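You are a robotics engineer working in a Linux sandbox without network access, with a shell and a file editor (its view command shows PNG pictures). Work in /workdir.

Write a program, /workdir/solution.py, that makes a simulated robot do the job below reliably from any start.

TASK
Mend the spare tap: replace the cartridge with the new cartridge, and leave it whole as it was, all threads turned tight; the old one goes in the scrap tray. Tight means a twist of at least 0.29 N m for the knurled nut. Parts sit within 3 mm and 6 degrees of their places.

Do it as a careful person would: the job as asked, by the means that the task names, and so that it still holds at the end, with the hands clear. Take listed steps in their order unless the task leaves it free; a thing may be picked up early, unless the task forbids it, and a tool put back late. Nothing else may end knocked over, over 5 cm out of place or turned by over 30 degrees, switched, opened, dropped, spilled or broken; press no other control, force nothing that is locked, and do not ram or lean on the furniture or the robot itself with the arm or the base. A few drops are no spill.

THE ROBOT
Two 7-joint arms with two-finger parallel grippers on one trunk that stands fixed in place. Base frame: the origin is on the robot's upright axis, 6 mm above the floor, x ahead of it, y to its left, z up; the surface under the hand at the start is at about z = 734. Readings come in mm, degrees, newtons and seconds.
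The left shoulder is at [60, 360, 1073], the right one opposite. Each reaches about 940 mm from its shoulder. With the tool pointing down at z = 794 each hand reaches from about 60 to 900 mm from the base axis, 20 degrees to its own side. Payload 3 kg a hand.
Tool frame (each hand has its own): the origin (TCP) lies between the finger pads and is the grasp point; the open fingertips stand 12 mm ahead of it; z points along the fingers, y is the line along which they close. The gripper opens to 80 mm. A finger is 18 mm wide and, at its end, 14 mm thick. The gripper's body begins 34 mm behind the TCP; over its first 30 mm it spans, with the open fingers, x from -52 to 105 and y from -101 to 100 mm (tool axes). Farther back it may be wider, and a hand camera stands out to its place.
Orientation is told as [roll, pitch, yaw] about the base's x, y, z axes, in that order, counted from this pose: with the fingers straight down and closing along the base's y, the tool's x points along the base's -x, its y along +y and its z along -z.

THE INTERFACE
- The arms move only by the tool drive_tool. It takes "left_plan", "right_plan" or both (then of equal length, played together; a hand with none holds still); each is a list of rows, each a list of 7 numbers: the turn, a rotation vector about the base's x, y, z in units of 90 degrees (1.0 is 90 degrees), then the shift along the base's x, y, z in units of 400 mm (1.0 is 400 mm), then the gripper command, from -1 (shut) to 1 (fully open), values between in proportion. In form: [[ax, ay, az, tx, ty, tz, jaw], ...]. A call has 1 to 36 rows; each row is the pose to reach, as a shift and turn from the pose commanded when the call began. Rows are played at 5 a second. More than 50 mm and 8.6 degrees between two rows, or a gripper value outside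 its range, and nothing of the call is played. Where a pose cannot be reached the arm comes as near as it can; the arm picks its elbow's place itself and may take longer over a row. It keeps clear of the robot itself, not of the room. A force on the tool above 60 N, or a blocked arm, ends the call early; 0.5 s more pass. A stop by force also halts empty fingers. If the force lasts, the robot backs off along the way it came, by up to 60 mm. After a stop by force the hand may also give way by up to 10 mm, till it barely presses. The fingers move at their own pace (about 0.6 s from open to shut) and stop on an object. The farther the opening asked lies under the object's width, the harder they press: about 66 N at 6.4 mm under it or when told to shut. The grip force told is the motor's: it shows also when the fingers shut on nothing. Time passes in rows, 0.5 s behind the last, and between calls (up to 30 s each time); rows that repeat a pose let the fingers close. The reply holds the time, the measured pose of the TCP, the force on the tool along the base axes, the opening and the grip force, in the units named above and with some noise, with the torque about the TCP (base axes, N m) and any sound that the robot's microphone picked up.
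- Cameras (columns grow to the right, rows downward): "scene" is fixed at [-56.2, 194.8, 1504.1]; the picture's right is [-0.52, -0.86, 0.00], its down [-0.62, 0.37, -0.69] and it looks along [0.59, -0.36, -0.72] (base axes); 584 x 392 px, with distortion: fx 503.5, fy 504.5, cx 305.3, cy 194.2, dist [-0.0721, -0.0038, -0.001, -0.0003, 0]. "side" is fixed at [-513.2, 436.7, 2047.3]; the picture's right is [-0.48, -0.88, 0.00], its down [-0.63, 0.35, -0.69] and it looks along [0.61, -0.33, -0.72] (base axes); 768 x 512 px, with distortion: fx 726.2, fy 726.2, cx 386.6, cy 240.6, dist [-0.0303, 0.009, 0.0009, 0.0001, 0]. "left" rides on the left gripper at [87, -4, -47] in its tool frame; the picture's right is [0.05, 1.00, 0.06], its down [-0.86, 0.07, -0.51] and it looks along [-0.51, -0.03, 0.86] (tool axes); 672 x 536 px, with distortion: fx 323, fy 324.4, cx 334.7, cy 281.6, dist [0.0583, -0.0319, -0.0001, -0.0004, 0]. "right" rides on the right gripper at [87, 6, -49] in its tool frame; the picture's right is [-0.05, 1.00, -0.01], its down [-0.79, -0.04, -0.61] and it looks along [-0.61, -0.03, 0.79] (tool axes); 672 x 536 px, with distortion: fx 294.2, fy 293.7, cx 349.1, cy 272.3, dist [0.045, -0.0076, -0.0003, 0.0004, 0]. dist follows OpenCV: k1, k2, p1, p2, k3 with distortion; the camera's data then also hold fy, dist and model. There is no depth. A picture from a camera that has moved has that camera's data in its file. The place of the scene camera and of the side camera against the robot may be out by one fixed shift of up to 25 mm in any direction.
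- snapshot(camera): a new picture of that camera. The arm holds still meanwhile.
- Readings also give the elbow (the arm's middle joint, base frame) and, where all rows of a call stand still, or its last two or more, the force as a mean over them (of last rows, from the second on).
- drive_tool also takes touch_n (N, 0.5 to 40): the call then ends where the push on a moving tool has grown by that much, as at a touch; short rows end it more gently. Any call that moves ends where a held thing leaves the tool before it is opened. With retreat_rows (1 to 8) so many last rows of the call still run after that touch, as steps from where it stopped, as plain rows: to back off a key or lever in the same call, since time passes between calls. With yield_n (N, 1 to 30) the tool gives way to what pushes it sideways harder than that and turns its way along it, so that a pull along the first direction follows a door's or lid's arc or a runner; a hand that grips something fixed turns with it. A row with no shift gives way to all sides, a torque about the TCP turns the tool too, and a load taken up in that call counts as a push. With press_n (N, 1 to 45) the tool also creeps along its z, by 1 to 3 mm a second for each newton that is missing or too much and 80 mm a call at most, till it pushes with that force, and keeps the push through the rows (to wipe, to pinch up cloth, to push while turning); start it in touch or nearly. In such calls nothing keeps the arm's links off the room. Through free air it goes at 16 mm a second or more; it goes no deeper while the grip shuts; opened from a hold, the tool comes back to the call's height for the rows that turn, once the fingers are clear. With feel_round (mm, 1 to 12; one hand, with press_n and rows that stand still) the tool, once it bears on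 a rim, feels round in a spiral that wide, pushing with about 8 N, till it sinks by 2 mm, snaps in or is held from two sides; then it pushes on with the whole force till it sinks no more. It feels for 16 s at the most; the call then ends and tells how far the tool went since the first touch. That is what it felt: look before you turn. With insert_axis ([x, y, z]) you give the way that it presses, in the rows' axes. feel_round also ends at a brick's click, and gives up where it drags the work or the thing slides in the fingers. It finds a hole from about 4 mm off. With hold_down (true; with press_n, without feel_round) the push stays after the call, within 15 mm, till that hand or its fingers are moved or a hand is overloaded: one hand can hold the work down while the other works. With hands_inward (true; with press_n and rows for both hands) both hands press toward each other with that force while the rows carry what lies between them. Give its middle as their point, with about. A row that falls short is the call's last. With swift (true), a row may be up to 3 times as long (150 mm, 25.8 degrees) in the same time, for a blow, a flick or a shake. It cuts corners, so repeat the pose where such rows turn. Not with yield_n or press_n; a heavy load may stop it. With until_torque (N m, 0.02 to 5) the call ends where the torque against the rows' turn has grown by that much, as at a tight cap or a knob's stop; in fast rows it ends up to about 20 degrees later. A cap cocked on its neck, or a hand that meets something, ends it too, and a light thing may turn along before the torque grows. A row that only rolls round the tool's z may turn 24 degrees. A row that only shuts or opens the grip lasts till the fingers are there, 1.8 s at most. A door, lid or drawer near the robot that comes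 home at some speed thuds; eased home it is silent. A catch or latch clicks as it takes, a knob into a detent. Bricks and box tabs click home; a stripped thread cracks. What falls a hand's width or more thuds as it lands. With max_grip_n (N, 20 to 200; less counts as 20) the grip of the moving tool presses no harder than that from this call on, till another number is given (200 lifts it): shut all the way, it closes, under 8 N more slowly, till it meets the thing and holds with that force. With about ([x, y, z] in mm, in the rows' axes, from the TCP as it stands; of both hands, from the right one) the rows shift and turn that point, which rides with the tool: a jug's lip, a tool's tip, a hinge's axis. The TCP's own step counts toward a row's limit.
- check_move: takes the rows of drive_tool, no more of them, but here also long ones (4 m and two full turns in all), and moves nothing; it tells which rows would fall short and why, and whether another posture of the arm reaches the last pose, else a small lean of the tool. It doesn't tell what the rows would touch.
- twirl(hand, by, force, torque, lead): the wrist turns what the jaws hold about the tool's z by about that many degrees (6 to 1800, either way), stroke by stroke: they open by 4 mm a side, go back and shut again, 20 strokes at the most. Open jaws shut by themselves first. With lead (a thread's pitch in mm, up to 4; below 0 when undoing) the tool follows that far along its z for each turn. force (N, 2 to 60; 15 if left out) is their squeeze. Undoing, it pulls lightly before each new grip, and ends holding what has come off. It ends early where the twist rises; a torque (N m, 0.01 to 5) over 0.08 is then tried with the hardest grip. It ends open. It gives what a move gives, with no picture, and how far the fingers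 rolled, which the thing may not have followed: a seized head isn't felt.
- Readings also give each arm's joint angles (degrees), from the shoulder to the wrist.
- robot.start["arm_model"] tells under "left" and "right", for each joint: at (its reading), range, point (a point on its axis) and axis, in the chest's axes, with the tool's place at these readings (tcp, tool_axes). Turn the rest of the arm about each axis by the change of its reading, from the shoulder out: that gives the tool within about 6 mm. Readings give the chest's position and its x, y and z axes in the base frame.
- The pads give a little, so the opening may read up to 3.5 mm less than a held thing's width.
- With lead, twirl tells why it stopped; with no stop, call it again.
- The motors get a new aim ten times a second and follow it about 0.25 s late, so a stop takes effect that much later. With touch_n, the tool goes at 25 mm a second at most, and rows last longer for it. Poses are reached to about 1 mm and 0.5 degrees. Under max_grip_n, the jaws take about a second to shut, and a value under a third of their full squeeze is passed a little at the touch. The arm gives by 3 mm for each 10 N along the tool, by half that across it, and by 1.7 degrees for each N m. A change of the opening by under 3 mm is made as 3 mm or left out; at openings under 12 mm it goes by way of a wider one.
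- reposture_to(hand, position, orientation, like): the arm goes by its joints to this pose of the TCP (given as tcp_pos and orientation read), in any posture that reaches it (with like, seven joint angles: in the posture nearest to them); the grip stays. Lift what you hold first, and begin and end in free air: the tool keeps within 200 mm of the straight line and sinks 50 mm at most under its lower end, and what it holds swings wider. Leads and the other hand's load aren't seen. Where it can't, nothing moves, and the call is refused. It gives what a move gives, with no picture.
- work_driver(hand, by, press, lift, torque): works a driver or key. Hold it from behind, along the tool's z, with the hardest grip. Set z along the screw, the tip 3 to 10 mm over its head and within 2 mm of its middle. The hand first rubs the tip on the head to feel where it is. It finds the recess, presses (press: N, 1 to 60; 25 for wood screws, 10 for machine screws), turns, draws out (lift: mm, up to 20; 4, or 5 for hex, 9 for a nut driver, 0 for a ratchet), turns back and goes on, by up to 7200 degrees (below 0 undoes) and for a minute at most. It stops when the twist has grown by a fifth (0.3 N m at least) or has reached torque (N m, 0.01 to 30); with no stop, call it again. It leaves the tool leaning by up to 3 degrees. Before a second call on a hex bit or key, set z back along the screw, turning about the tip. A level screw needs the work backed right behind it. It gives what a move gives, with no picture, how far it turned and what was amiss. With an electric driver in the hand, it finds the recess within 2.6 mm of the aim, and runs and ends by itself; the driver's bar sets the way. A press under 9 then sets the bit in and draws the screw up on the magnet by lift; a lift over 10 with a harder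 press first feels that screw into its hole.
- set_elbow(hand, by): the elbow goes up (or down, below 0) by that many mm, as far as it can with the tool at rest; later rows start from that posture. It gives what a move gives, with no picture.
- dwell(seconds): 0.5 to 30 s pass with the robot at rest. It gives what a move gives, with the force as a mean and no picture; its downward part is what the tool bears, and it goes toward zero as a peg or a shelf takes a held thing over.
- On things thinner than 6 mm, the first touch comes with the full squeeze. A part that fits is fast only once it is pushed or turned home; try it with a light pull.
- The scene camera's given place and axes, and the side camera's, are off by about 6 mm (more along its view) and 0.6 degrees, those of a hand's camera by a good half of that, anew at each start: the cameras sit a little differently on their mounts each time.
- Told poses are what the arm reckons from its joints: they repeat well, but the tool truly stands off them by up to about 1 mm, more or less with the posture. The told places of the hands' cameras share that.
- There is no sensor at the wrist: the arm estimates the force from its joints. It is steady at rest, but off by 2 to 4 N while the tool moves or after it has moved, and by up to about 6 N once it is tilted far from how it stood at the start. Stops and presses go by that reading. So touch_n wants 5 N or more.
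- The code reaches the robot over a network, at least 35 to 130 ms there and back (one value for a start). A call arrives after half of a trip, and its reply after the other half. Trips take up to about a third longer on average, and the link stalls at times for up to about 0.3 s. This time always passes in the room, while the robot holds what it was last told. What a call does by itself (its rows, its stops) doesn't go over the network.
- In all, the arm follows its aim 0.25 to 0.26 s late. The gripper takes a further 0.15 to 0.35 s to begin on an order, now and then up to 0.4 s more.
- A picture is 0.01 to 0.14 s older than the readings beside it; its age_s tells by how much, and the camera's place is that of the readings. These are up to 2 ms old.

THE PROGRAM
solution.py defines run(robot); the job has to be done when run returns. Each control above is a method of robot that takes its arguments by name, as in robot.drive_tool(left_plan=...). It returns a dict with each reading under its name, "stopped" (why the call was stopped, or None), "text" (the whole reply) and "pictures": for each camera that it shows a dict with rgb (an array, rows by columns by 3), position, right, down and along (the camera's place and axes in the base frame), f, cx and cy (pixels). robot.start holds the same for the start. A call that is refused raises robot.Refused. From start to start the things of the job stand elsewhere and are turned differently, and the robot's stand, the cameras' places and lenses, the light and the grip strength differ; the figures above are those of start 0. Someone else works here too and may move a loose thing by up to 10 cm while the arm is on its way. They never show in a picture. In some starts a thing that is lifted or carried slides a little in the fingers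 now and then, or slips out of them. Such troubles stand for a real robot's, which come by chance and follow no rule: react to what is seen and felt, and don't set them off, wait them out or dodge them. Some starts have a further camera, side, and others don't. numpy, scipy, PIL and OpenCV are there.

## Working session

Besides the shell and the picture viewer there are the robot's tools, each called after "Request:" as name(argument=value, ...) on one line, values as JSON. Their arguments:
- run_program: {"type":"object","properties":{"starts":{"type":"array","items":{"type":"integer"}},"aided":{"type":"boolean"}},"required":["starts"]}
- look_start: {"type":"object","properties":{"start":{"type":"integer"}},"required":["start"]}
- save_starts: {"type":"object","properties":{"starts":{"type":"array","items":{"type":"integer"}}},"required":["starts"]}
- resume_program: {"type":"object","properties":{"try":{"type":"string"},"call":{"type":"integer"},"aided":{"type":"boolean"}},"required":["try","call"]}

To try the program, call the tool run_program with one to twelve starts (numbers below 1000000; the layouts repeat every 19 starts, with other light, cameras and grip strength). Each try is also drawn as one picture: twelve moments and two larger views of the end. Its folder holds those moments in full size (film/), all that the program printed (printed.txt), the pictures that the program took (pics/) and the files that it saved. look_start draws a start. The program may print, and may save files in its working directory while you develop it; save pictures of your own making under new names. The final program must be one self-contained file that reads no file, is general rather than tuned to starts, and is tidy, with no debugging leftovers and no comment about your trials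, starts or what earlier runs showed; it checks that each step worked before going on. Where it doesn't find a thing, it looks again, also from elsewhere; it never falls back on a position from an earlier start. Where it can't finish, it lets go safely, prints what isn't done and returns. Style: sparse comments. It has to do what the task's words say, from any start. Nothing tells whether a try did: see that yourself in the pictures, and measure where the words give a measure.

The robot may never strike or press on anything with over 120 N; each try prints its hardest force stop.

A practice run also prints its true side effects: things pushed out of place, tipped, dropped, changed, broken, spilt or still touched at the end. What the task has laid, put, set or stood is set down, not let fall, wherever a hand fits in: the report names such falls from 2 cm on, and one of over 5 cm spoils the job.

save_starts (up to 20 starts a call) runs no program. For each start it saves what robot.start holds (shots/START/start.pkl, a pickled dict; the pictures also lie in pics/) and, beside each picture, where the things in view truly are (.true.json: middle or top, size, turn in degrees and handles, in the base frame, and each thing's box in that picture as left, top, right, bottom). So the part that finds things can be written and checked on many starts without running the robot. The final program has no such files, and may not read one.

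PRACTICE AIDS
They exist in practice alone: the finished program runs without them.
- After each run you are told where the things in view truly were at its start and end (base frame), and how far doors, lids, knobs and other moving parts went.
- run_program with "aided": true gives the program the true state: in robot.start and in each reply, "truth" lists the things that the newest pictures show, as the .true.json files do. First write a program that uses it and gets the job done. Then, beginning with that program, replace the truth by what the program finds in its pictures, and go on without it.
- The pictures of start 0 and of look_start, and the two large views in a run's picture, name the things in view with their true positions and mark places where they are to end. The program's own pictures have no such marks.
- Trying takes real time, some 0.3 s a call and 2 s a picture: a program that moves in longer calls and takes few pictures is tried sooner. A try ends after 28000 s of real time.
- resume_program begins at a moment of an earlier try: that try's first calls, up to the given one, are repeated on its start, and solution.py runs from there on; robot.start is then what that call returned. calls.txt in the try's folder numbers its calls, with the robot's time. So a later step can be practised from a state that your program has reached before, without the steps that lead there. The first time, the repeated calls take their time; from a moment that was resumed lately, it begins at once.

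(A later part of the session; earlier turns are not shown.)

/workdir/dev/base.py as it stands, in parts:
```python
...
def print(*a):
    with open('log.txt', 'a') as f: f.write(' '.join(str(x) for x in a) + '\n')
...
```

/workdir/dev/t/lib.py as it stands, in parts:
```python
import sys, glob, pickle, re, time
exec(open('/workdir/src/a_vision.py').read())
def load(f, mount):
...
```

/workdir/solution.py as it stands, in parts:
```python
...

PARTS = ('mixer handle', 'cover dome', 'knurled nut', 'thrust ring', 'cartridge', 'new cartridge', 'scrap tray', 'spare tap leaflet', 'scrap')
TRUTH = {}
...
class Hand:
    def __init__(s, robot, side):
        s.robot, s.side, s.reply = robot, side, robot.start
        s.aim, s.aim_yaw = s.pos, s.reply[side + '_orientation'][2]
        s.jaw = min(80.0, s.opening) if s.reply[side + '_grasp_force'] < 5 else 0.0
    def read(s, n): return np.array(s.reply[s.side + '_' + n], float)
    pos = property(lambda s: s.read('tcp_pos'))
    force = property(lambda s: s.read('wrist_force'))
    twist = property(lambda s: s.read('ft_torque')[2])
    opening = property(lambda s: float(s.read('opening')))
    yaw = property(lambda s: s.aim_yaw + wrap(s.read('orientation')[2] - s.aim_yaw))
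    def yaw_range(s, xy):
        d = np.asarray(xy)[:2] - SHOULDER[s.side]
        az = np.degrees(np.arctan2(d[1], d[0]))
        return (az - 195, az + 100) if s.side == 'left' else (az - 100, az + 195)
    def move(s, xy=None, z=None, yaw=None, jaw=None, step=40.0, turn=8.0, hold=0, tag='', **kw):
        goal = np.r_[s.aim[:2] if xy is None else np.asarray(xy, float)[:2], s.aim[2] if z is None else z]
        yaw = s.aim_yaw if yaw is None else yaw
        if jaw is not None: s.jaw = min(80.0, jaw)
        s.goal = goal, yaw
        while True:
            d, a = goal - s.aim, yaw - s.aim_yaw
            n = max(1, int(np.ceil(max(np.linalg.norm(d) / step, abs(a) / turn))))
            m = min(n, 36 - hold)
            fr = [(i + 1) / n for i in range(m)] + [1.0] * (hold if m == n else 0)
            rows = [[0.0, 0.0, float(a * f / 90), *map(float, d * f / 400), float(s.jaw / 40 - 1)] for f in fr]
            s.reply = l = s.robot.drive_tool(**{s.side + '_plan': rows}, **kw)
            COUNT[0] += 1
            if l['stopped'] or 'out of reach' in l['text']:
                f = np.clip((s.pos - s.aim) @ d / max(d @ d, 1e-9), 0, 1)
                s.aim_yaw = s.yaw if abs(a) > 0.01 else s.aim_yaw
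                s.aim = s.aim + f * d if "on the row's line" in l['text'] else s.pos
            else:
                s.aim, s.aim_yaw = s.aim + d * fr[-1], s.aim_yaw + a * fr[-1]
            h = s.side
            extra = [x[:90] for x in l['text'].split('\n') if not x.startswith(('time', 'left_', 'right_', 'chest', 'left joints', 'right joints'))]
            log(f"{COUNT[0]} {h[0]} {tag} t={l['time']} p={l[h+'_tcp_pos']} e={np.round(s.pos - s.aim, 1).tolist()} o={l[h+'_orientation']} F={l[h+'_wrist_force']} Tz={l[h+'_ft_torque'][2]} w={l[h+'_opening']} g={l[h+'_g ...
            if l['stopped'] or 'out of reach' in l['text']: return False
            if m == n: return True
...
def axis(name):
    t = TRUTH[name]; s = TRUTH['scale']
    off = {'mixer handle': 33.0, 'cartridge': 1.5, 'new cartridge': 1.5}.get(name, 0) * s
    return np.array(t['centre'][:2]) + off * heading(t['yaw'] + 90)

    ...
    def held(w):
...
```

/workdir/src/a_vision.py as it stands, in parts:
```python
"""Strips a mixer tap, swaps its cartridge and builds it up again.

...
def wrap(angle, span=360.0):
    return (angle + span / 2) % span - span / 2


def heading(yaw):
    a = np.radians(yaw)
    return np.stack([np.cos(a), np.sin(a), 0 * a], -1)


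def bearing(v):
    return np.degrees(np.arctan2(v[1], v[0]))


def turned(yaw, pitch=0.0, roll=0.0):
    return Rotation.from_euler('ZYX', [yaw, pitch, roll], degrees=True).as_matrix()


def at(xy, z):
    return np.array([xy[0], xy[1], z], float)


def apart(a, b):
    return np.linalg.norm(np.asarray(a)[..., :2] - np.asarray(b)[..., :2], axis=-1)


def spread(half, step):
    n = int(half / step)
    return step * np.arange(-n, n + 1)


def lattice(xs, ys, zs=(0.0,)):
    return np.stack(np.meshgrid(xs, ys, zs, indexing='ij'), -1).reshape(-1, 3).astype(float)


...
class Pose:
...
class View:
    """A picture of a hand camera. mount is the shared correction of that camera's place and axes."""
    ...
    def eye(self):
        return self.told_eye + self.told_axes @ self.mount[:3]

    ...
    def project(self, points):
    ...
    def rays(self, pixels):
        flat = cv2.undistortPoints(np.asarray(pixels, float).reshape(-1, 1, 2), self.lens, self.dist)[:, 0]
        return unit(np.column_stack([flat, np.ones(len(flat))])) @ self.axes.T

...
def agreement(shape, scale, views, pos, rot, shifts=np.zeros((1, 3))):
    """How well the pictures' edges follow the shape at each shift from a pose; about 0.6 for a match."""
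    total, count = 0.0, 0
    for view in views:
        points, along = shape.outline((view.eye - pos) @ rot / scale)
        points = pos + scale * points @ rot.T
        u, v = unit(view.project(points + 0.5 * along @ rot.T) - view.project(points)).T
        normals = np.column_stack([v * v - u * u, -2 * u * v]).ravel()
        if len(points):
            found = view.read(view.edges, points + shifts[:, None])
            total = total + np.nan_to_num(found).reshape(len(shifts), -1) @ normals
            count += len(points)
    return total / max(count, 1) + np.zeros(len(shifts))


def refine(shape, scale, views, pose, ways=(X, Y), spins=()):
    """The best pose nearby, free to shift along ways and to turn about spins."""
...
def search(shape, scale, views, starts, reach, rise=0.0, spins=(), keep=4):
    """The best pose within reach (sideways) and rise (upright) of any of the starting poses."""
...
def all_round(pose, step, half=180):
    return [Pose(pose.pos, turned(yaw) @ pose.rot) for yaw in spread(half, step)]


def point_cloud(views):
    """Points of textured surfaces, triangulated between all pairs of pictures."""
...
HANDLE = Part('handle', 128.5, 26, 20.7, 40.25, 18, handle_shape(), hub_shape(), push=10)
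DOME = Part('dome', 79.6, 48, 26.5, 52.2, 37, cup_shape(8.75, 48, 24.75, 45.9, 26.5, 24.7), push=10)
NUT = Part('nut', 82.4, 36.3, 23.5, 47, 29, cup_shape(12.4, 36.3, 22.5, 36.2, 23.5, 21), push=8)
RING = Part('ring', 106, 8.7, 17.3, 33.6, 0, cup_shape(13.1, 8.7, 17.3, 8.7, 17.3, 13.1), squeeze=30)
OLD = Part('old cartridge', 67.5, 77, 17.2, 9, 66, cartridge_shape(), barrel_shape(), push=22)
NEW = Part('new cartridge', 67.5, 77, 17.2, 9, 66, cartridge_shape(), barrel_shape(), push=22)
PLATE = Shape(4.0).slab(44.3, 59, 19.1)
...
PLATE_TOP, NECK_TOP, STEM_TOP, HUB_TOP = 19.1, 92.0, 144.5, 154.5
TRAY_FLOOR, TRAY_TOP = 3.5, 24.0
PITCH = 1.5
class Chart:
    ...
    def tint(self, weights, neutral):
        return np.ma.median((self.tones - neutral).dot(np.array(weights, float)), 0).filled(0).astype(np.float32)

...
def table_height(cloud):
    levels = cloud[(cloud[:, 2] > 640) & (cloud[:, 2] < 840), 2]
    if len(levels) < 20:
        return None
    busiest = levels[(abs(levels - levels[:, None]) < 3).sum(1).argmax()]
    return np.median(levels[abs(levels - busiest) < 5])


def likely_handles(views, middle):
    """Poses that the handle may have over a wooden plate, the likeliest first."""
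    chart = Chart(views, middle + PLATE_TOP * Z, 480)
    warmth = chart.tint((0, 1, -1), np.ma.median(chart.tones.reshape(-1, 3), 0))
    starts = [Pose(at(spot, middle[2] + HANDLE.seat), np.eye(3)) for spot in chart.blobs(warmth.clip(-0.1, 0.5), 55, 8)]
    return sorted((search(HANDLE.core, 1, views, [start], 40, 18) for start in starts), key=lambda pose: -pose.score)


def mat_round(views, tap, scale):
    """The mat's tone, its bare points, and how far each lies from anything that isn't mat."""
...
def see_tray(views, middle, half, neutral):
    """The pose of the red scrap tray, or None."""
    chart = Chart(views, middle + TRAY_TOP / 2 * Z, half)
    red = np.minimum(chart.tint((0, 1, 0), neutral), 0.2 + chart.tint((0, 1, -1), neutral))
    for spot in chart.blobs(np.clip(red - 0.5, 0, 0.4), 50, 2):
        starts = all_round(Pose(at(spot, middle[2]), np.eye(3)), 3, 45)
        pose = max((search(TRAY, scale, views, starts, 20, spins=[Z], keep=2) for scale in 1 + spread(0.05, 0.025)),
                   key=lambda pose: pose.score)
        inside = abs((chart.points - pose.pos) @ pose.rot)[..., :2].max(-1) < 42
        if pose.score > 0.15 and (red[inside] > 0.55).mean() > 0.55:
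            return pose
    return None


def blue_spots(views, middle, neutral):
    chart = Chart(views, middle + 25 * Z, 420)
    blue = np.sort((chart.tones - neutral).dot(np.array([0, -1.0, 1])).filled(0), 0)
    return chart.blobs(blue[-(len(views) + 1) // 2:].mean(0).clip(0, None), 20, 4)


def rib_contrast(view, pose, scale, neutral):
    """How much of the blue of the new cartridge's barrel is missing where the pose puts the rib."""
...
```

```bash
cd /workdir && python3 - <<'EOF'
s=open('src/a_vision.py').read()
s=s.replace("red = np.minimum(chart.tint((0, 1, 0), neutral), 0.2 + chart.tint((0, 1, -1), neutral))","red = chart.tint((0, 1, 0), neutral)")
s=s.replace("np.clip(red - 0.5, 0, 0.4), 50, 2)","np.clip(red - 0.35, 0, 0.5), 50, 3)")
s=s.replace("pose.score > 0.15 and (red[inside] > 0.55).mean() > 0.55","pose.score > 0.25 and (red[inside] > 0.43).mean() > 0.35")
open('src/a_vision.py','w').write(s)
EOF
cat > src/b_hand.py <<'EOF'


class Stuck(Exception):
    """The job can't go on."""


class Mishap(Exception):
    """A step went wrong and may be tried again after a fresh look."""


class Hand:
    """One arm, moved by absolute poses [x, y, z, yaw, pitch, roll]; the yaw isn't wrapped."""
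    REACH = 775.0

    def __init__(self, robot, side):
        self.robot, self.side, self.reply = robot, side, robot.start
        self.sign = 1 if side == 'left' else -1
        self.shoulder = np.array([60.0, 360.0 * self.sign])
        self.mount = np.zeros(6)
        self.aim = np.zeros(6)
        self.aim = self.pose
        self.jaw = min(self.opening, 80.0)

    def read(self, name):
        return np.array(self.reply[f'{self.side}_{name}'], float)

    @property
    def pose(self):
        roll, pitch, yaw = self.read('orientation')
        return np.r_[self.read('tcp_pos'), self.aim[3] + wrap(yaw - self.aim[3]), pitch, roll]

    @property
    def pos(self):
        return self.read('tcp_pos')

    @property
    def rot(self):
        return turned(*self.pose[3:])

    @property
    def yaw(self):
        return self.aim[3]

    @property
    def opening(self):
        return float(self.read('opening'))

    @property
    def twist(self):
        return self.read('ft_torque')[2]

    def heard(self, sound):
        return any('heard' in line and sound in line for line in self.reply['text'].splitlines())

    def spare_reach(self, xy):
        return self.REACH - apart(xy, self.shoulder)

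    def within_reach(self, xy, spare=0.0):
        out = np.asarray(xy)[:2] - self.shoulder
        return self.shoulder + out * min(1, (self.REACH - spare) / np.linalg.norm(out))

    def yaw_range(self, xy):
        middle = bearing(np.asarray(xy)[:2] - self.shoulder) - 47 * self.sign
        return middle - 147, middle + 147

    def yaw_for(self, xy, yaw):
        """The same direction within the wrist's range at that place, or None."""
        low, high = self.yaw_range(xy)
        yaw = low + (yaw - low) % 360
        return yaw if yaw <= high else None

    def move(self, xy=None, z=None, yaw=None, pitch=0.0, jaw=None, step=35.0, turn=8.0, hold=0, **options):
        """Goes there in a straight line; False if the robot stopped short."""
        goal = np.r_[(self.aim if xy is None else xy)[:2], self.aim[2] if z is None else z,
                     self.yaw if yaw is None else yaw, pitch, 0.0]
        if jaw is not None:
            self.jaw = min(jaw, 80.0)
        while True:
            start, way = self.aim, goal - self.aim
            count = int(np.ceil(max(np.linalg.norm(way[:3]) / step, abs(way[3:]).sum() / turn, 1)))
            shares = np.minimum(np.arange(1, count + hold + 1) / count, 1)[:36]
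            shares = shares[shares * abs(way[3]) < 170]
            rows = []
            for pose in start + shares[:, None] * way:
                spin = Rotation.from_matrix(turned(*pose[3:]) @ turned(*start[3:]).T).as_rotvec(degrees=True)
                rows.append(np.r_[spin / 90, (pose - start)[:3] / 400, self.jaw / 40 - 1].tolist())
            self.reply = self.robot.drive_tool(**{self.side + '_plan': rows}, **options)
            if self.reply['stopped'] or 'out of reach' in self.reply['text']:
                self.aim = self.pose
                if 'left the tool' in self.reply['text']:
                    raise Mishap('it slipped out of the fingers')
                return False
            self.aim = start + shares[-1] * way
            if shares[-1] == 1:
                return True

    def go(self, *pose, **options):
        if not self.move(*pose, **options):
            raise Mishap(f'the {self.side} arm was stopped on its way')

    def settle(self, xy, z, yaw, pitch=0.0, **options):
        """Goes to a pose in free air and takes out what the arm falls short by."""
        for _ in range(3):
            self.go(xy, z, yaw, pitch, hold=1, **options)
            miss = abs(self.pose - self.aim)
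            if miss[:2].max() < 0.45 and miss[2] < 1 and miss[3:].max() < 0.45:
                break
            self.aim = self.pose

    def look(self):
        return View(self.robot.snapshot(camera=self.side)['pictures'][self.side], self.mount)

    def stow(self):
        self.move(z=max(self.aim[2], 1100))
        self.move((330, 540 * self.sign), 1150, 0, jaw=80, step=45)
EOF
cat > src/c_job.py <<'EOF'


SEEN = 0.22


def hoop(radius, height):
    return radius * heading(np.arange(0, 360, 24)) + height * Z


def lattice_line(a, b):
    return np.linspace(a, b, 2 + int(np.linalg.norm(np.subtract(b, a)) / 8))


def bulk(part):
    """Points that span a part's surface."""
    if part in (OLD, NEW):
        return np.vstack([hoop(19, 2), hoop(19, 20), hoop(19, 38), hoop(12, 50), hoop(6, 64), hoop(6, 77)])
    points = [hoop(part.radius, share * part.height) for share in (0.05, 0.5, 1)] + [hoop(part.radius / 2, part.height)]
    if part is HANDLE:
        points += [lattice_line((-24, y, 24), (-86, y, 33)) for y in (-8, 8)]
    return np.vstack(points)


def gripper_boxes(opening):
    """Lower and upper corners about the TCP, with x the way the hand faces and z up."""
    boxes = [((-105, -101, 34), (52, 101, 300))]
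    for low, high, half_x, beside in ((-12, 4, 9, 18), (4, 18, 13, 34), (18, 34, 17, 52)):
        boxes.append(((-half_x, -opening / 2 - beside, low), (half_x, opening / 2 + beside, high)))
    return np.array(boxes, float)


def clearance(obstacles, tcps, rot, opening):
    """The least gap between the gripper and some points, for each place of the TCP."""
    local = ((obstacles @ rot) - (np.atleast_2d(tcps) @ rot)[:, None]).astype(np.float32)
    gaps = [np.maximum(low - local, local - high).max(-1).min(-1) for low, high in gripper_boxes(opening)]
    return np.min(gaps, 0)


class Job:
    def __init__(self, robot):
        self.hand, self.other = Hand(robot, 'left'), Hand(robot, 'right')
        self.fitter = self.hand
        self.tap = self.tray = self.neutral = self.mat = self.room = self.cloud = None
        self.scale = 1.0
        self.places = {}
        self.held = self.hold = None

    def level(self, height):
        return self.tap.pos[2] + height * self.scale

    def grip_height(self, part):
        return max(part.grip * self.scale, 13.3, (STEM_TOP - part.seat) * self.scale - 30)

    def gape(self, part):
        return min(part.width * self.scale + 22, 80)

    @property
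    def travel(self):
        if self.held:
            return self.level(STEM_TOP) + 14 - self.hold.pos[2]
        return self.level(HUB_TOP) + 35

    def fly(self, xy, yaw, z=None, **options):
        """Rises clear of the tap, crosses over and then takes the given height."""
        hand = self.hand
        if hand.aim[2] < self.travel - 1 and (apart(xy, hand.aim) > 8 or abs(yaw - hand.yaw) > 8):
            hand.go(z=self.travel, step=25)
        z = self.travel if z is None else z
        if z < self.travel - 1 <= hand.aim[2]:
            hand.go(xy, self.travel, yaw, step=22 if self.held else 40, **options)
        hand.go(xy, z, yaw, step=22 if self.held else 40, hold=1, **options)

    def look_at(self, xy, yaw=None, z=None):
        xy = self.hand.within_reach(xy, 10)
        self.fly(xy, np.clip(self.hand.yaw if yaw is None else yaw, *self.hand.yaw_range(xy)), z)
        return self.hand.look()

    def survey(self):
        self.other.stow()
        self.hand.go(z=max(self.hand.aim[2], 1080), jaw=80)
        for x, ys in ((430, (260, 130, 0, -130)), (560, (-130, 0, 130, 260)), (300, (390, 190, -10, -210))):
            views = []
            for y in ys:
                self.hand.move((x, y), 1080, 0, step=45, hold=1)
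                views.append(self.hand.look())
            table = table_height(point_cloud(views))
            guesses = [] if table is None else likely_handles(views, at((x + 120, np.mean(ys)), table))
            if any(self.find_tap(guess.pos) for guess in guesses[:3]):
                return self.map_table(views)
        raise Stuck('the tap was not found')

    def find_tap(self, guess):
        """Looks at the handle from several sides, which also shows how the camera sits on the hand."""
        hand = self.hand
        top = guess + HANDLE.height * Z
        hand.move(hand.within_reach(top, 30), top[2] + 135, 0, step=45, hold=1)
        views = [hand.look()]
        hub = search(HANDLE.core, 1, views, all_round(Pose(guess, np.eye(3)), 30, 60), 20, 14, [Z])
        if hub.score < 0.42 or hand.spare_reach(guess) < 0:
            return False
        sights = [views[0].project(hub.pos + HANDLE.height * Z)]
        ray = views[0].rays(sights[0])[0]
        top = views[0].eye + ray * (top[2] - views[0].eye[2]) / ray[2]
        low, high = hand.yaw_range(top)
        for yaw, rise in ((low + 130, 110), (low + 20, 110), (low + 70, 50), (high - 130, 45), (high - 20, 45), (0, 42)):
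            hand.go(top, top[2] + rise, yaw, hold=1)
            view = hand.look()
            seen = search(HANDLE.core, self.scale, [view], [Pose(top - self.scale * HANDLE.height * Z, hub.rot)], 14, 12)
            if seen.score > 0.35:
                views.append(view)
                sights.append(view.project(seen.pos + self.scale * HANDLE.height * Z))
                top = self.adjust_camera(views, sights, top)
        if len(views) < 5:
            return False

        hand.settle(top, top[2] + 32, 0, jaw=0)
        hand.go(hold=3)
        for _ in range(3):
            if hand.move(z=top[2] - 2, step=1.6, touch_n=6):
                raise Stuck('the handle was not where it was seen')
            if hand.pos[2] < top[2] + 22:
                break
        top = self.adjust_camera(views, sights, at(top, hand.pos[2] - 11.9), felt=True)
        hand.go(z=top[2] + 40)
        hand.go(jaw=80)

        fits = []
        for scale in 1 + spread(0.14, 0.008):
            foot = Pose(top - scale * HUB_TOP * Z, hub.rot)
            fits += [(agreement(PLATE, scale, views, foot.pos, start.rot)[0], scale, start)
                     for start in all_round(foot, 1, 12)]
        _, scale, plate = max(fits, key=lambda fit: fit[0])
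        plate = refine(PLATE, scale, views, plate, [Z], [Z])
        self.scale = (top[2] - plate.pos[2] - scale * PLATE_TOP) / (HUB_TOP - PLATE_TOP)
        handle = top - self.scale * HANDLE.height * Z
        rot = max((turned(plate.yaw + quarter) for quarter in (0, 90, 180, 270)),
                  key=lambda rot: agreement(HANDLE.shape, self.scale, views, handle, rot)[0])
        self.tap = Pose(top - self.scale * HUB_TOP * Z, rot)
        return plate.score > SEEN

    def adjust_camera(self, views, sights, point, felt=False):
        mount = self.hand.mount

        def misses(x):
            mount[:] = x[:6]
            seen = [view.project(x[6:]) - sight for view, sight in zip(views, sights)]
            return np.r_[np.ravel(seen), 0.13 * x[:3], 1.6 * x[3:6], (5 if felt else 0.02) * (x[8] - point[2])]

        def slopes(x):
            return np.column_stack([(misses(x + d) - misses(x - d)) / 0.2 for d in 0.1 * np.eye(9)])

        best = least_squares(misses, np.r_[mount, point], slopes, loss='soft_l1').x
        mount[:] = best[:6]
        return best[6:]

    def look_round(self):
        low, high = self.hand.yaw_range(self.tap.pos)
        yaws = np.linspace(low + 12, high - 12, 4)
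        order = 1 if abs(yaws[0] - self.hand.yaw) < abs(yaws[-1] - self.hand.yaw) else -1
        return [self.look_at(self.tap.pos, yaw, self.tap.pos[2] + 300) for yaw in yaws[::order]][::order]

    def map_table(self, views):
        self.before = self.look_round()
        views = views + self.before
        self.neutral, self.mat, self.room = mat_round(views, self.tap, self.scale)
        self.tray = see_tray(views, self.tap.pos, 420, self.neutral)
        if self.tray is None:
            raise Stuck('the scrap tray was not found')
        starts = [Pose(at(spot, self.tap.pos[2]), np.eye(3)) for spot in blue_spots(views, self.tap.pos, self.neutral)]
        self.places[NEW] = search(NEW.core, self.scale, views, starts, 20)
        cloud = np.unique(np.round(point_cloud(views) / 6) * 6, axis=0)
        cloud = cloud[cKDTree(cloud).query_ball_point(cloud, 22, return_length=True) >= 4]
        beyond = (abs((cloud - self.tap.pos) @ self.tap.rot + 40 * X)[:, :2] - (115, 75)).max(1) > 0
        keep = beyond & (apart(cloud, self.tray.pos) > 80) & (apart(cloud, self.places[NEW].pos) > 35)
        cloud = cloud[keep & (cloud[:, 2] > self.tap.pos[2] + 28) & (apart(cloud, self.tap.pos) < 520)]
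        self.cloud = np.unique(np.round(cloud / 12) * 12, axis=0)

    def obstacles(self, but=None):
        stack = [hoop(27, h) for h in (40, 60, 80)] + [hoop(21, NECK_TOP)]
        if but is not NEW:
            stack += [hoop(27, 105), hoop(27, 128), hoop(6, STEM_TOP)]
        plate = lattice(spread(45, 11), spread(60, 12), [PLATE_TOP])
        spout = [lattice_line((-30, y, z), (-132, y, z)) for y in (-11, 11) for z in (55, 82)]
        tray = lattice(spread(48, 12), spread(48, 12), [TRAY_TOP])
        things = [self.tap.pos + self.scale * np.vstack([plate, *stack, *spout]) @ self.tap.rot.T, self.cloud,
                  self.tray.pos + tray[abs(tray[:, :2]).max(1) > 40] @ self.tray.rot.T]
        places = {OLD: Pose(self.tray.pos + TRAY_FLOOR * Z, self.tray.rot), **self.places}
        things += [pose.pos + self.scale * bulk(part) @ pose.rot.T for part, pose in places.items() if part is not but]
        return np.vstack(things)

    def free_spot(self, part):
        """A place on the bare mat and a yaw with room for the part and the open hand."""
        obstacles = self.obstacles(part)
        roomy = self.room > part.radius * self.scale + 6
        spots, room = self.mat[roomy], self.room[roomy]
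        if not len(spots):
            raise Stuck('there is no room to put parts down')
        near = cKDTree(obstacles[obstacles[:, 2] < self.tap.pos[2] + 100, :2])
        reach = np.minimum(self.hand.spare_reach(spots), self.fitter.spare_reach(spots))
        merit = 1.5 * np.minimum(room, 55) - apart(spots, self.tap.pos) + np.minimum(reach, 110) - 1e4 * (reach < 10)
        choices = []
        for yaw in wrap(self.tap.yaw) + spread(90, 15):
            footprint = self.scale * bulk(part) @ (turned(yaw) @ self.hold.rot).T
            margin = near.query((spots[:, None] + footprint[::2])[..., :2])[0].min(1)
            gap = clearance(obstacles, spots - turned(yaw) @ self.hold.pos, turned(yaw), self.gape(part))
            worth = merit + 40 * np.minimum(np.minimum(gap, margin), 12) + 3 * np.minimum(margin, 35) - 0.4 * abs(yaw)
            spot = spots[worth.argmax()]
            if self.hand.yaw_for(spot, yaw) is not None:
                choices.append((worth.max(), spot, yaw, min(gap[worth.argmax()], margin[worth.argmax()])))
        _, spot, yaw, gap = max(choices, key=lambda choice: choice[0])
        if gap < 1:
            raise Stuck('there is no room to put parts down')
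        return spot, yaw

    def grasp(self, part, pos, yaw):
        """Takes an upright part from just above it."""
        hand, z = self.hand, pos[2] + self.grip_height(part)
        hand.settle(pos, hand.aim[2], yaw, jaw=self.gape(part))
        if not any(hand.move(pos, z, yaw, step=5, touch_n=force) for force in (8, 12)):
            raise Mishap('the fingers met something')
        self.clamp(part)
        self.held, self.hold = part, Pose((pos - hand.pos) @ hand.rot, np.eye(3))

    def clamp(self, part):
        self.hand.move(jaw=0, hold=6 if part.squeeze < 200 else 4, max_grip_n=part.squeeze)
        if not self.gripping(part):
            raise Mishap('the fingers did not close on it')

    def gripping(self, part):
        return abs(self.hand.opening - part.width * self.scale) < 3

    def measure_hold(self):
        """Sees how the held part sits in the fingers, where it may have slid."""
        hand, part = self.hand, self.held
        if not self.gripping(part):
            raise Mishap('it slipped out of the fingers')
        views = [hand.look()]
        pose = Pose(hand.pos + hand.rot @ self.hold.pos - 4 * Z, hand.rot @ self.hold.rot)
        pose = search(part.core or part.shape, self.scale, views, [pose], 6, 11)
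        if part.core:
            pose = search(part.shape, self.scale, views, all_round(pose, 1.5, 12), 0.4, 0.4, [Z])
        if pose.score > SEEN:
            self.hold = Pose((pose.pos - hand.pos) @ hand.rot, hand.rot.T @ pose.rot, pose.score)

    def tcp_for(self, foot, yaw):
        return foot - turned(yaw) @ self.hold.pos

    @property
    def foot(self):
        return self.hand.pos + self.hand.rot @ self.hold.pos

    def release(self):
        part, self.held = self.held, None
        self.hand.move(jaw=self.gape(part), hold=3)
        self.hand.go(z=self.hand.aim[2] + 45, step=12, hold=1)

    def set_down(self, floor):
        """Lowers the held part till it stands, and lets go."""
        hand, part = self.hand, self.held
        if self.foot[2] > floor + 22:
            hand.move(z=floor + 20 - self.hold.pos[2], step=12, hold=1)
        self.measure_hold()
        for force in (6, 8, 10):
            touched = not hand.move(z=floor - 8 - self.hold.pos[2], step=2.5, touch_n=force)
            if self.foot[2] < floor + 3:
                break
        if not touched or self.foot[2] > floor + 12:
            raise Mishap('it did not come to stand')
        self.places[part] = Pose(at(self.foot, floor), hand.rot @ self.hold.rot)
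        self.release()

    def park(self):
        spot, yaw = self.free_spot(self.held)
        tcp = self.tcp_for(spot + 20 * Z, yaw)
        self.fly(tcp, yaw, tcp[2])
        self.set_down(spot[2])

    def on_tap(self, part):
        """The part's pose if it is seen on the tap's axis."""
        top = part.seat + part.height
        view = self.look_at(self.tap.pos, wrap(self.tap.yaw), self.level(max(top + 12, STEM_TOP)) + 24)
        start = Pose(at(self.tap.pos, self.level(part.seat + 10)), self.tap.rot)
        pose = search(part.shape, self.scale, [view], [start], 0, 14)
        return pose if pose.score > SEEN else None

    def take_off(self, part):
        hand = self.hand
        self.fly(self.tap.pos, wrap(self.tap.yaw), jaw=self.gape(part))
        pose = self.on_tap(part)
        if pose is None:
            raise Mishap('it was not seen on the tap')
        if part is NUT:
            self.unscrew(pose.pos)
        else:
            self.grasp(part, pose.pos, hand.yaw)
        hand.go(z=hand.aim[2] + 28, step=2.5)
        hand.go(z=max(hand.aim[2], self.travel), step=15, hold=1)
        self.measure_hold()

    def strokes(self):
        low, high = self.hand.yaw_range(self.tap.pos)
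        return (low + high) / 2 - 120, (low + high) / 2 + 120

    def unscrew(self, pos):
        """Turns the nut back under a light pull till it lifts."""
        hand = self.hand
        low, high = self.strokes()
        hand.go(yaw=low)
        self.grasp(NUT, pos, low)
        for _ in range(12):
            start = hand.pos[2]
            hand.go(pos, start + 2.5)
            for yaw in np.linspace(low, high, 5)[1:]:
                lead = PITCH * (yaw - low) / 360
                hand.go(pos, start + 2.5 + lead, yaw)
                if hand.pos[2] > start + lead + 1.4:
                    return
            z = min(start + 1, hand.pos[2])
            hand.go(z=z)
            hand.go(jaw=NUT.width * self.scale + 14, hold=2)
            hand.go(pos, z, low, hold=1)
            self.clamp(NUT)
        raise Mishap('it did not come loose')

    def screw_on(self):
        hand = self.hand
        low, high = self.strokes()
        hand.move(z=hand.aim[2] - 2.5)
        for _ in range(10):
            if not hand.move(self.tap.pos, hand.aim[2] - 1, low, until_torque=0.6) and hand.yaw > low + 25:
                break
            z = hand.pos[2]
            hand.go(z=z)
            hand.go(jaw=NUT.width * self.scale + 14, hold=2)
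            hand.go(self.tap.pos, z, high, hold=1)
            self.clamp(NUT)
        for _ in range(30):
            hand.move(yaw=hand.yaw - 1.2, hold=2)
            if hand.twist > 0.9:
                return
        raise Mishap('it did not come tight')

    def scrap(self):
        for _ in range(6):
            yaw = np.clip(self.hand.yaw, *self.hand.yaw_range(self.tray.pos))
            tcp = self.tcp_for(self.tray.pos + (TRAY_TOP + 30) * Z, yaw)
            there = apart(tcp, self.hand.aim) < 12
            view = self.look_at(tcp, yaw, tcp[2] if there else None)
            tray = see_tray([view], self.tray.pos, 200, self.neutral)
            tray = tray or see_tray(self.look_round(), self.tap.pos, 420, self.neutral)
            if tray is None:
                raise Stuck('the scrap tray was not found')
            moved, self.tray = apart(tray.pos, self.tray.pos), tray
            if there and moved < 12:
                self.hand.go(self.tcp_for(tray.pos, yaw))
                return self.set_down(tray.pos[2] + TRAY_FLOOR)
        raise Mishap('the tray did not stay in its place')

    def find(self, part):
        """Looks from above for a part that stood on the table."""
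        pose = self.places[part]
        views = [self.look_at(pose.pos, self.hand.yaw_for(pose.pos, pose.yaw))]
        starts = all_round(pose, 30, 75 * (part is HANDLE))
        for reach in (15, 140):
            pose = search(part.core or part.shape, self.scale, views, starts, reach, spins=[Z] * (part is HANDLE))
            if pose.score > SEEN + 0.1:
                break
        if pose.score < SEEN:
            raise Stuck(f'the {part.name} was not found')
        if part.core:
            pose = search(part.shape, self.scale, views, all_round(pose, 3), 0.5, spins=[Z], keep=8)
        self.places[part] = pose
        if part is NEW:
            self.find_rib(pose)
        return self.places[part]

    def find_rib(self, pose):
        """Looks at the sides of the square stem in turn, till the rib faces the camera."""
        yaws = [self.hand.yaw_for(pose.pos, pose.yaw + quarter) for quarter in (0, 90, 180, 270)]
        contrasts = np.array([0.3 if yaw is None else 0 for yaw in yaws], float)
        for k, yaw in enumerate(yaws):
            if yaw is not None and contrasts.max() < 0.55:
                view = self.look_at(pose.pos, yaw)
                seen = search(NEW.core, self.scale, [view], [Pose(pose.pos, turned(yaw))], 6)
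                if seen.score < SEEN:
                    raise Mishap('it was no longer there')
                contrasts[k] = rib_contrast(view, seen, self.scale, self.neutral)
        self.places[NEW] = Pose(pose.pos, turned(pose.yaw + 90 * contrasts.argmax()))

    def grip_yaw(self, part, pose):
        if part in (OLD, NEW):
            turns = [(quarter + off, 4 * abs(off) + abs(quarter) / 9) for quarter in (0, 90, -90, 180) for off in spread(24, 12)]
        else:
            turns = [(turn, abs(turn)) for turn in spread(45 if part is HANDLE else 180, 15)]
        obstacles, choices = self.obstacles(part), []
        for turn, cost in turns:
            yaw = self.hand.yaw_for(pose.pos, pose.yaw + turn)
            if yaw is not None:
                gap = clearance(obstacles, pose.pos + self.grip_height(part) * Z, turned(yaw), self.gape(part))[0]
                fits = part is not NEW or self.fitter.yaw_for(self.tap.pos, self.tap.yaw + 90 * round(turn / 90))
                choices.append((40 * min(gap, 8) - cost - 150 * (fits is None), yaw))
        return max(choices)[1]

    def pick(self, part):
        pose = self.find(part)
        yaw = self.grip_yaw(part, pose)
        self.fly(pose.pos, yaw, pose.pos[2] + self.grip_height(part) + 45, jaw=self.gape(part))
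        pose = search(part.shape, self.scale, [self.hand.look()], [pose], 10, spins=[Z] * bool(part.core))
        if pose.score < SEEN:
            raise Mishap('it was no longer there')
        self.grasp(part, pose.pos, yaw)
        turn = wrap(pose.yaw - yaw) * bool(part.core)
        self.hold.rot = turned(90 * round(turn / 90) if part in (OLD, NEW) else turn)
        del self.places[part]
        self.hand.go(z=self.hand.aim[2] + 30, step=10)

    def put_on(self):
        """Brings the held part over the tap and lowers it onto its seat."""
        hand, part = self.hand, self.held
        above = at(self.tap.pos, self.level(NECK_TOP if part is NEW else STEM_TOP) + 12)

        def facing():
            if part is NUT:
                return self.strokes()[1]
            return hand.yaw_for(above, self.tap.yaw - self.hold.yaw)

        tcp = self.tcp_for(above, facing())
        self.fly(tcp, facing(), tcp[2])
        self.measure_hold()
        yaw, seat = facing(), self.level(part.seat)
        tcp = self.tcp_for(above - 6 * Z, yaw)
        hand.settle(tcp, tcp[2], yaw)
        slack = {NUT: 7.0, RING: 2.5}.get(part, 5.0)
        nudges = ((0, 0, 0), (1, 0, 2.5), (-1, 0, -2.5), (0, 1, 0), (0, -1, 0), (2, 0, -2.5), (-2, 0, 2.5),
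                  (0, 0, 5), (0, 0, -5))
        for ahead, aside, turn in nudges:
            hand.move(tcp + turned(yaw) @ (ahead, aside, 0), yaw=yaw + turn * bool(part.core))
            hand.move(z=seat - self.hold.pos[2] - 9, step=3, touch_n=part.push)
            if not self.gripping(part):
                raise Mishap('it slipped out of the fingers')
            if self.foot[2] < seat + slack:
                return
            hand.move(z=hand.aim[2] + 3)
        raise Mishap('it did not go on')

    def push_home(self):
        hand = self.hand
        bottom = self.level(self.held.seat) - self.hold.pos[2]
        for depth in (6, 9, 12, 15, 17):
            going = hand.move(z=bottom - depth, step=2, hold=1)
            if hand.heard('snap') or not going or hand.read('wrist_force')[2] > 46:
                break
        snapped = hand.heard('snap')
        hand.move(z=hand.pos[2], step=4)
        return snapped

    def fit(self, part):
        self.pick(part)
        self.put_on()
        if part is NUT:
            self.screw_on()
        elif part in (DOME, HANDLE):
            self.push_home()
        self.release()
        pose = self.on_tap(part)
        if pose is None or abs(pose.pos[2] - self.level(part.seat)) > 2:
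            raise Mishap('it does not sit in its place')

    def mend(self):
        self.survey()
        for part in (HANDLE, DOME, NUT, RING):
            self.take_off(part)
            self.park()
        self.take_off(OLD)
        self.scrap()
        for part in (NEW, RING, NUT, DOME, HANDLE):
            self.fit(part)


def run(robot):
    job = Job(robot)
    try:
        job.mend()
    except (Stuck, Mishap, robot.Refused) as trouble:
        print('Not done:', trouble)
    job.hand.move(z=1080)
EOF
cat > dev/wrap.py <<'EOF'


# ---- dev instrumentation (not part of the final program)
import pickle as _pk, sys as _sys, traceback as _tb, time as _time
_NAMES = {'mixer handle': 'handle', 'cover dome': 'dome', 'knurled nut': 'nut', 'thrust ring': 'ring', 'cartridge': 'old', 'new cartridge': 'new', 'scrap tray': 'tray', 'spare tap leaflet': 'leaflet'}
def _log(*a):
    with open('log.txt', 'a') as f: f.write(' '.join(str(x) for x in a) + '\n')
def _fmt(x):
    if isinstance(x, Pose):
        tilt = np.degrees(np.arccos(np.clip(x.rot[2, 2], -1, 1)))
        return f"<{np.round(x.pos, 1).tolist()} y{wrap(x.yaw):.1f}" + (f" t{tilt:.0f}" if tilt > 1.5 else '') + f" s{x.score:.2f}>"
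    if isinstance(x, Part): return x.name
    if isinstance(x, Hand): return x.side
    if isinstance(x, np.ndarray): return str(np.round(x, 1).tolist()) if x.size < 7 else f'arr{x.shape}'
    if isinstance(x, (float, np.floating)): return f'{x:.2f}'
    if isinstance(x, (list, tuple)): return '[' + ' '.join(_fmt(y) for y in x[:4]) + ']'
    if isinstance(x, (View, Shape, Job)): return ''
    return str(x)[:40]
def _where():
    out, f = [], _sys._getframe(2)
    while f:
        if isinstance(f.f_locals.get('self'), Job) and not f.f_code.co_name.startswith(('_', '<')): out.append(f.f_code.co_name)
        f = f.f_back
    out = [n for n in out if n not in ('fly', 'look_at')]
    return out[0] if out else '-'
class _Robot:
    def __init__(s, robot):
        s.r, s.start, s.Refused, s.n, s.truth, s.last = robot, robot.start, robot.Refused, 0, {}, robot.start
        s.note(robot.start)
    def note(s, r):
        ch = []
        for t in r.get('truth') or []:
            n = _NAMES.get(t['name'])
            if n:
                o = s.truth.get(n)
                if o is None or (o['centre'], o['yaw'], o['tilt']) != (t['centre'], t['yaw'], t['tilt']):
                    ch.append(f"{n}:{[int(v) for v in t['centre']]} y{wrap(t['yaw'] + 90):.0f} t{t['tilt']}")
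                s.truth[n] = t
        return ch
    def __getattr__(s, name):
        def call(**kw):
            s.n += 1
            l = getattr(s.r, name)(**kw)
            if name == 'check_move': return l
            s.last = l
            extra = [x.replace('the force on the tool changed by as much as was asked', 'TOUCH').split('; the comm')[0][:110] for x in l['text'].split('\n') if not x.startswith(('time', 'left_', 'right_', 'chest', 'left joints', 'right joints'))]
            for h in ('left', 'right'):
                if h + '_plan' in kw or kw.get('hand') == h:
                    _log(f"{s.n} {h[0]} {_where()} t={l['time']} p={l[h+'_tcp_pos']} o={l[h+'_orientation']} F={l[h+'_wrist_force']} Tz={l[h+'_ft_torque'][2]} w={l[h+'_opening']} g={l[h+'_grasp_force']:.0f}".replace(', ', ','), *extra, *s.note(l))
            return l
        return call
    def snapshot(s, camera):
        s.n += 1
        r = s.r.snapshot(camera=camera)
        w = _where()
        _log(s.n, 'look', w, *s.note(r))
        q = dict(r['pictures'][camera]); rgb = q.pop('rgb')
        q.update(truth=dict(s.truth), tcp=s.last.get(camera + '_tcp_pos'), ori=s.last.get(camera + '_orientation'), side=camera, png=cv2.imencode('.png', np.ascontiguousarray(rgb[..., ::-1]))[1])
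        _pk.dump(q, open(f'{s.n:03d}_{w}.pkl', 'wb'))
        return r
def _trace(owner, name):
    fn = owner[name] if isinstance(owner, dict) else getattr(owner, name)
    def traced(*a, **k):
        try: r = fn(*a, **k)
        except Exception as e:
            if not getattr(e, 'told', 0):
                e.told = 1; _log('  !!', name, *map(_fmt, a), repr(e)); print('!!', _R[0].n, name, *map(_fmt, a), repr(e))
            raise
        j = a[0] if a and isinstance(a[0], Job) else None
        more = ''
        if name == 'measure_hold': more = _fmt(j.held) + _fmt(j.hold)
        if name == 'find_tap' and r: more = f'{_fmt(j.tap)} scale {j.scale:.3f} mount {np.round(j.hand.mount, 2)}'
        if name == 'on_tap' and r: more = f'dz {r.pos[2] - j.level(a[1].seat):.1f}'
        if name == 'map_table':
            _pk.dump({k: (dict(pos=v.pos, rot=v.rot) if isinstance(v, Pose) else v) for k, v in dict(tap=j.tap, tray=j.tray, new=j.places.get(NEW), scale=j.scale, mount=j.hand.mount, neutral=j.neutral, mat=j.mat, room=j.room, cloud=j.cloud).items()}, open('state.pk', 'wb'))
        _log('  >', name, *map(_fmt, a), '=', _fmt(r) if r is not None else '', more)
        return r
    if isinstance(owner, dict): owner[name] = traced
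    else: setattr(owner, name, traced)
for _n in _TRACE_JOB:
    if hasattr(Job, _n): _trace(Job, _n)
for _n in _TRACE_TOP:
    if _n in globals(): _trace(globals(), _n)
_run, _R = run, []
def run(robot):
    _R.append(_Robot(robot))
    try: _run(_R[0])
    except Exception:
        print(_tb.format_exc()[-900:])
    print('calls', _R[0].n, 't', _R[0].last['time'], 'cpu', round(_time.process_time()))
EOF
cat > dev/build.sh <<'EOF'
#!/bin/bash
# build.sh [extra files] : dev build with logging;  build.sh final : the tidy program alone
cd /workdir
if [ "$1" = final ]; then cat src/[a-z]_*.py > solution.py; else
( cat src/[a-z]_*.py; echo; echo "_TRACE_JOB='find_tap map_table free_spot measure_hold on_tap take_off set_down find grip_yaw pick put_on push_home screw_on unscrew scrap fit park hunt inspect stand_up tip_over press switch hand_over'.split()
_TRACE_TOP='table_height likely_handles see_tray rib_contrast'.split()"; cat dev/wrap.py "$@" ) > solution.py; fi
python3 -c "import ast;ast.parse(open('solution.py').read())" && wc -l solution.py
EOF
chmod +x dev/build.sh; dev/build.sh
```

```text
1070 solution.py
```

Request:
run_program(starts=[11], aided=true)

```text
start 11: the program ran to its end; ended at 614 s after 369 calls; force stops 0; side effects: none; picture: runs/013_start11/film.png
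truly, at the start (base frame, mm): new cartridge middle [436.0, 76.0, 768.0], turned -134.0 degrees; cover dome middle [499.0, -34.0, 831.0], turned -86.0 degrees; mixer handle middle [467.0, -37.0, 871.0], turned -86.0 degrees; scrap top [605.0, 136.0, 735.0], turned -166.0 degrees; pink soap bottle middle [644.0, -373.0, 780.0], turned -116.0 degrees; green soap bottle middle [728.0, -398.0, 780.0], turned -30.0 degrees; palm brush middle [497.0, -382.0, 768.0], turned -64.0 degrees; pink pump head middle [581.0, -430.0, 742.0], turned -85.0 degrees; cream gift box right lid wing middle [493.0, 306.0, 732.0], turned to 0.0 degrees (shut 90.0, open 0.0); cream gift box lid middle [568.0, 377.0, 732.0], turned to -0.0 degrees (shut 90.0, open 0.0); cream gift box tuck flap middle [622.0, 318.0, 732.0], turned to -0.0 degrees (shut 90.0, open 0.0); cream gift box right back ear middle [426.0, 362.0, 732.0], turned to 0.0 degrees (shut 90.0, open 0.0); cream gift box back wall middle [511.0, 438.0, 732.0], turned to -0.0 degrees (shut 90.0, open 0.0); scrap tray middle [605.0, 136.0, 743.0], turned -166.0 degrees; cream gift box left lid wing middle [644.0, 446.0, 732.0], turned to 0.0 degrees (shut 90.0, open 0.0); cream gift box right outer wall middle [363.0, 418.0, 732.0], turned to -0.0 degrees (shut 90.0, open 0.0)
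truly, at the end (base frame, mm): new cartridge middle [498.0, -35.0, 834.0], turned -85.0 degrees; cover dome middle [499.0, -34.0, 831.0], turned -85.0 degrees; mixer handle middle [467.0, -37.0, 873.0], turned -85.0 degrees; cartridge middle [603.0, 133.0, 772.0], turned -86.0 degrees; scrap top [605.0, 136.0, 735.0], turned -166.0 degrees; scrap tray middle [605.0, 136.0, 743.0], turned -166.0 degrees; spare tap leaflet middle [816.0, -2.0, 864.0], turned -82.0 degrees
truly, parts that move: cream gift box right lid wing turns from 90 (shut) to 0 (open) degrees: 0 at the start, 0 to 0 on the way, 0 at the end; cream gift box lid turns from 90 (shut) to 0 (open) degrees: -0 at the start, -0 to -0 on the way, -0 at the end; cream gift box tuck flap turns from 90 (shut) to 0 (open) degrees: -0 at the start, -0 to -0 on the way, -0 at the end; cream gift box right back ear turns from 90 (shut) to 0 (open) degrees: 0 at the start, 0 to 0 on the way, 0 at the end; cream gift box back wall turns from 90 (shut) to 0 (open) degrees: -0 at the start, -0 to -0 on the way, -0 at the end; cream gift box left lid wing turns from 90 (shut) to 0 (open) degrees: 0 at the start, 0 to 0 on the way, 0 at the end; cream gift box right outer wall turns from 90 (shut) to 0 (open) degrees: -0 at the start, -0 to -0 on the way, -0 at the end; cream gift box right wall top turns from 90 (shut) to 0 (open) degrees: 0 at the start, 0 to 0 on the way, 0 at the end
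calls 369 t 613.6 cpu 32
```

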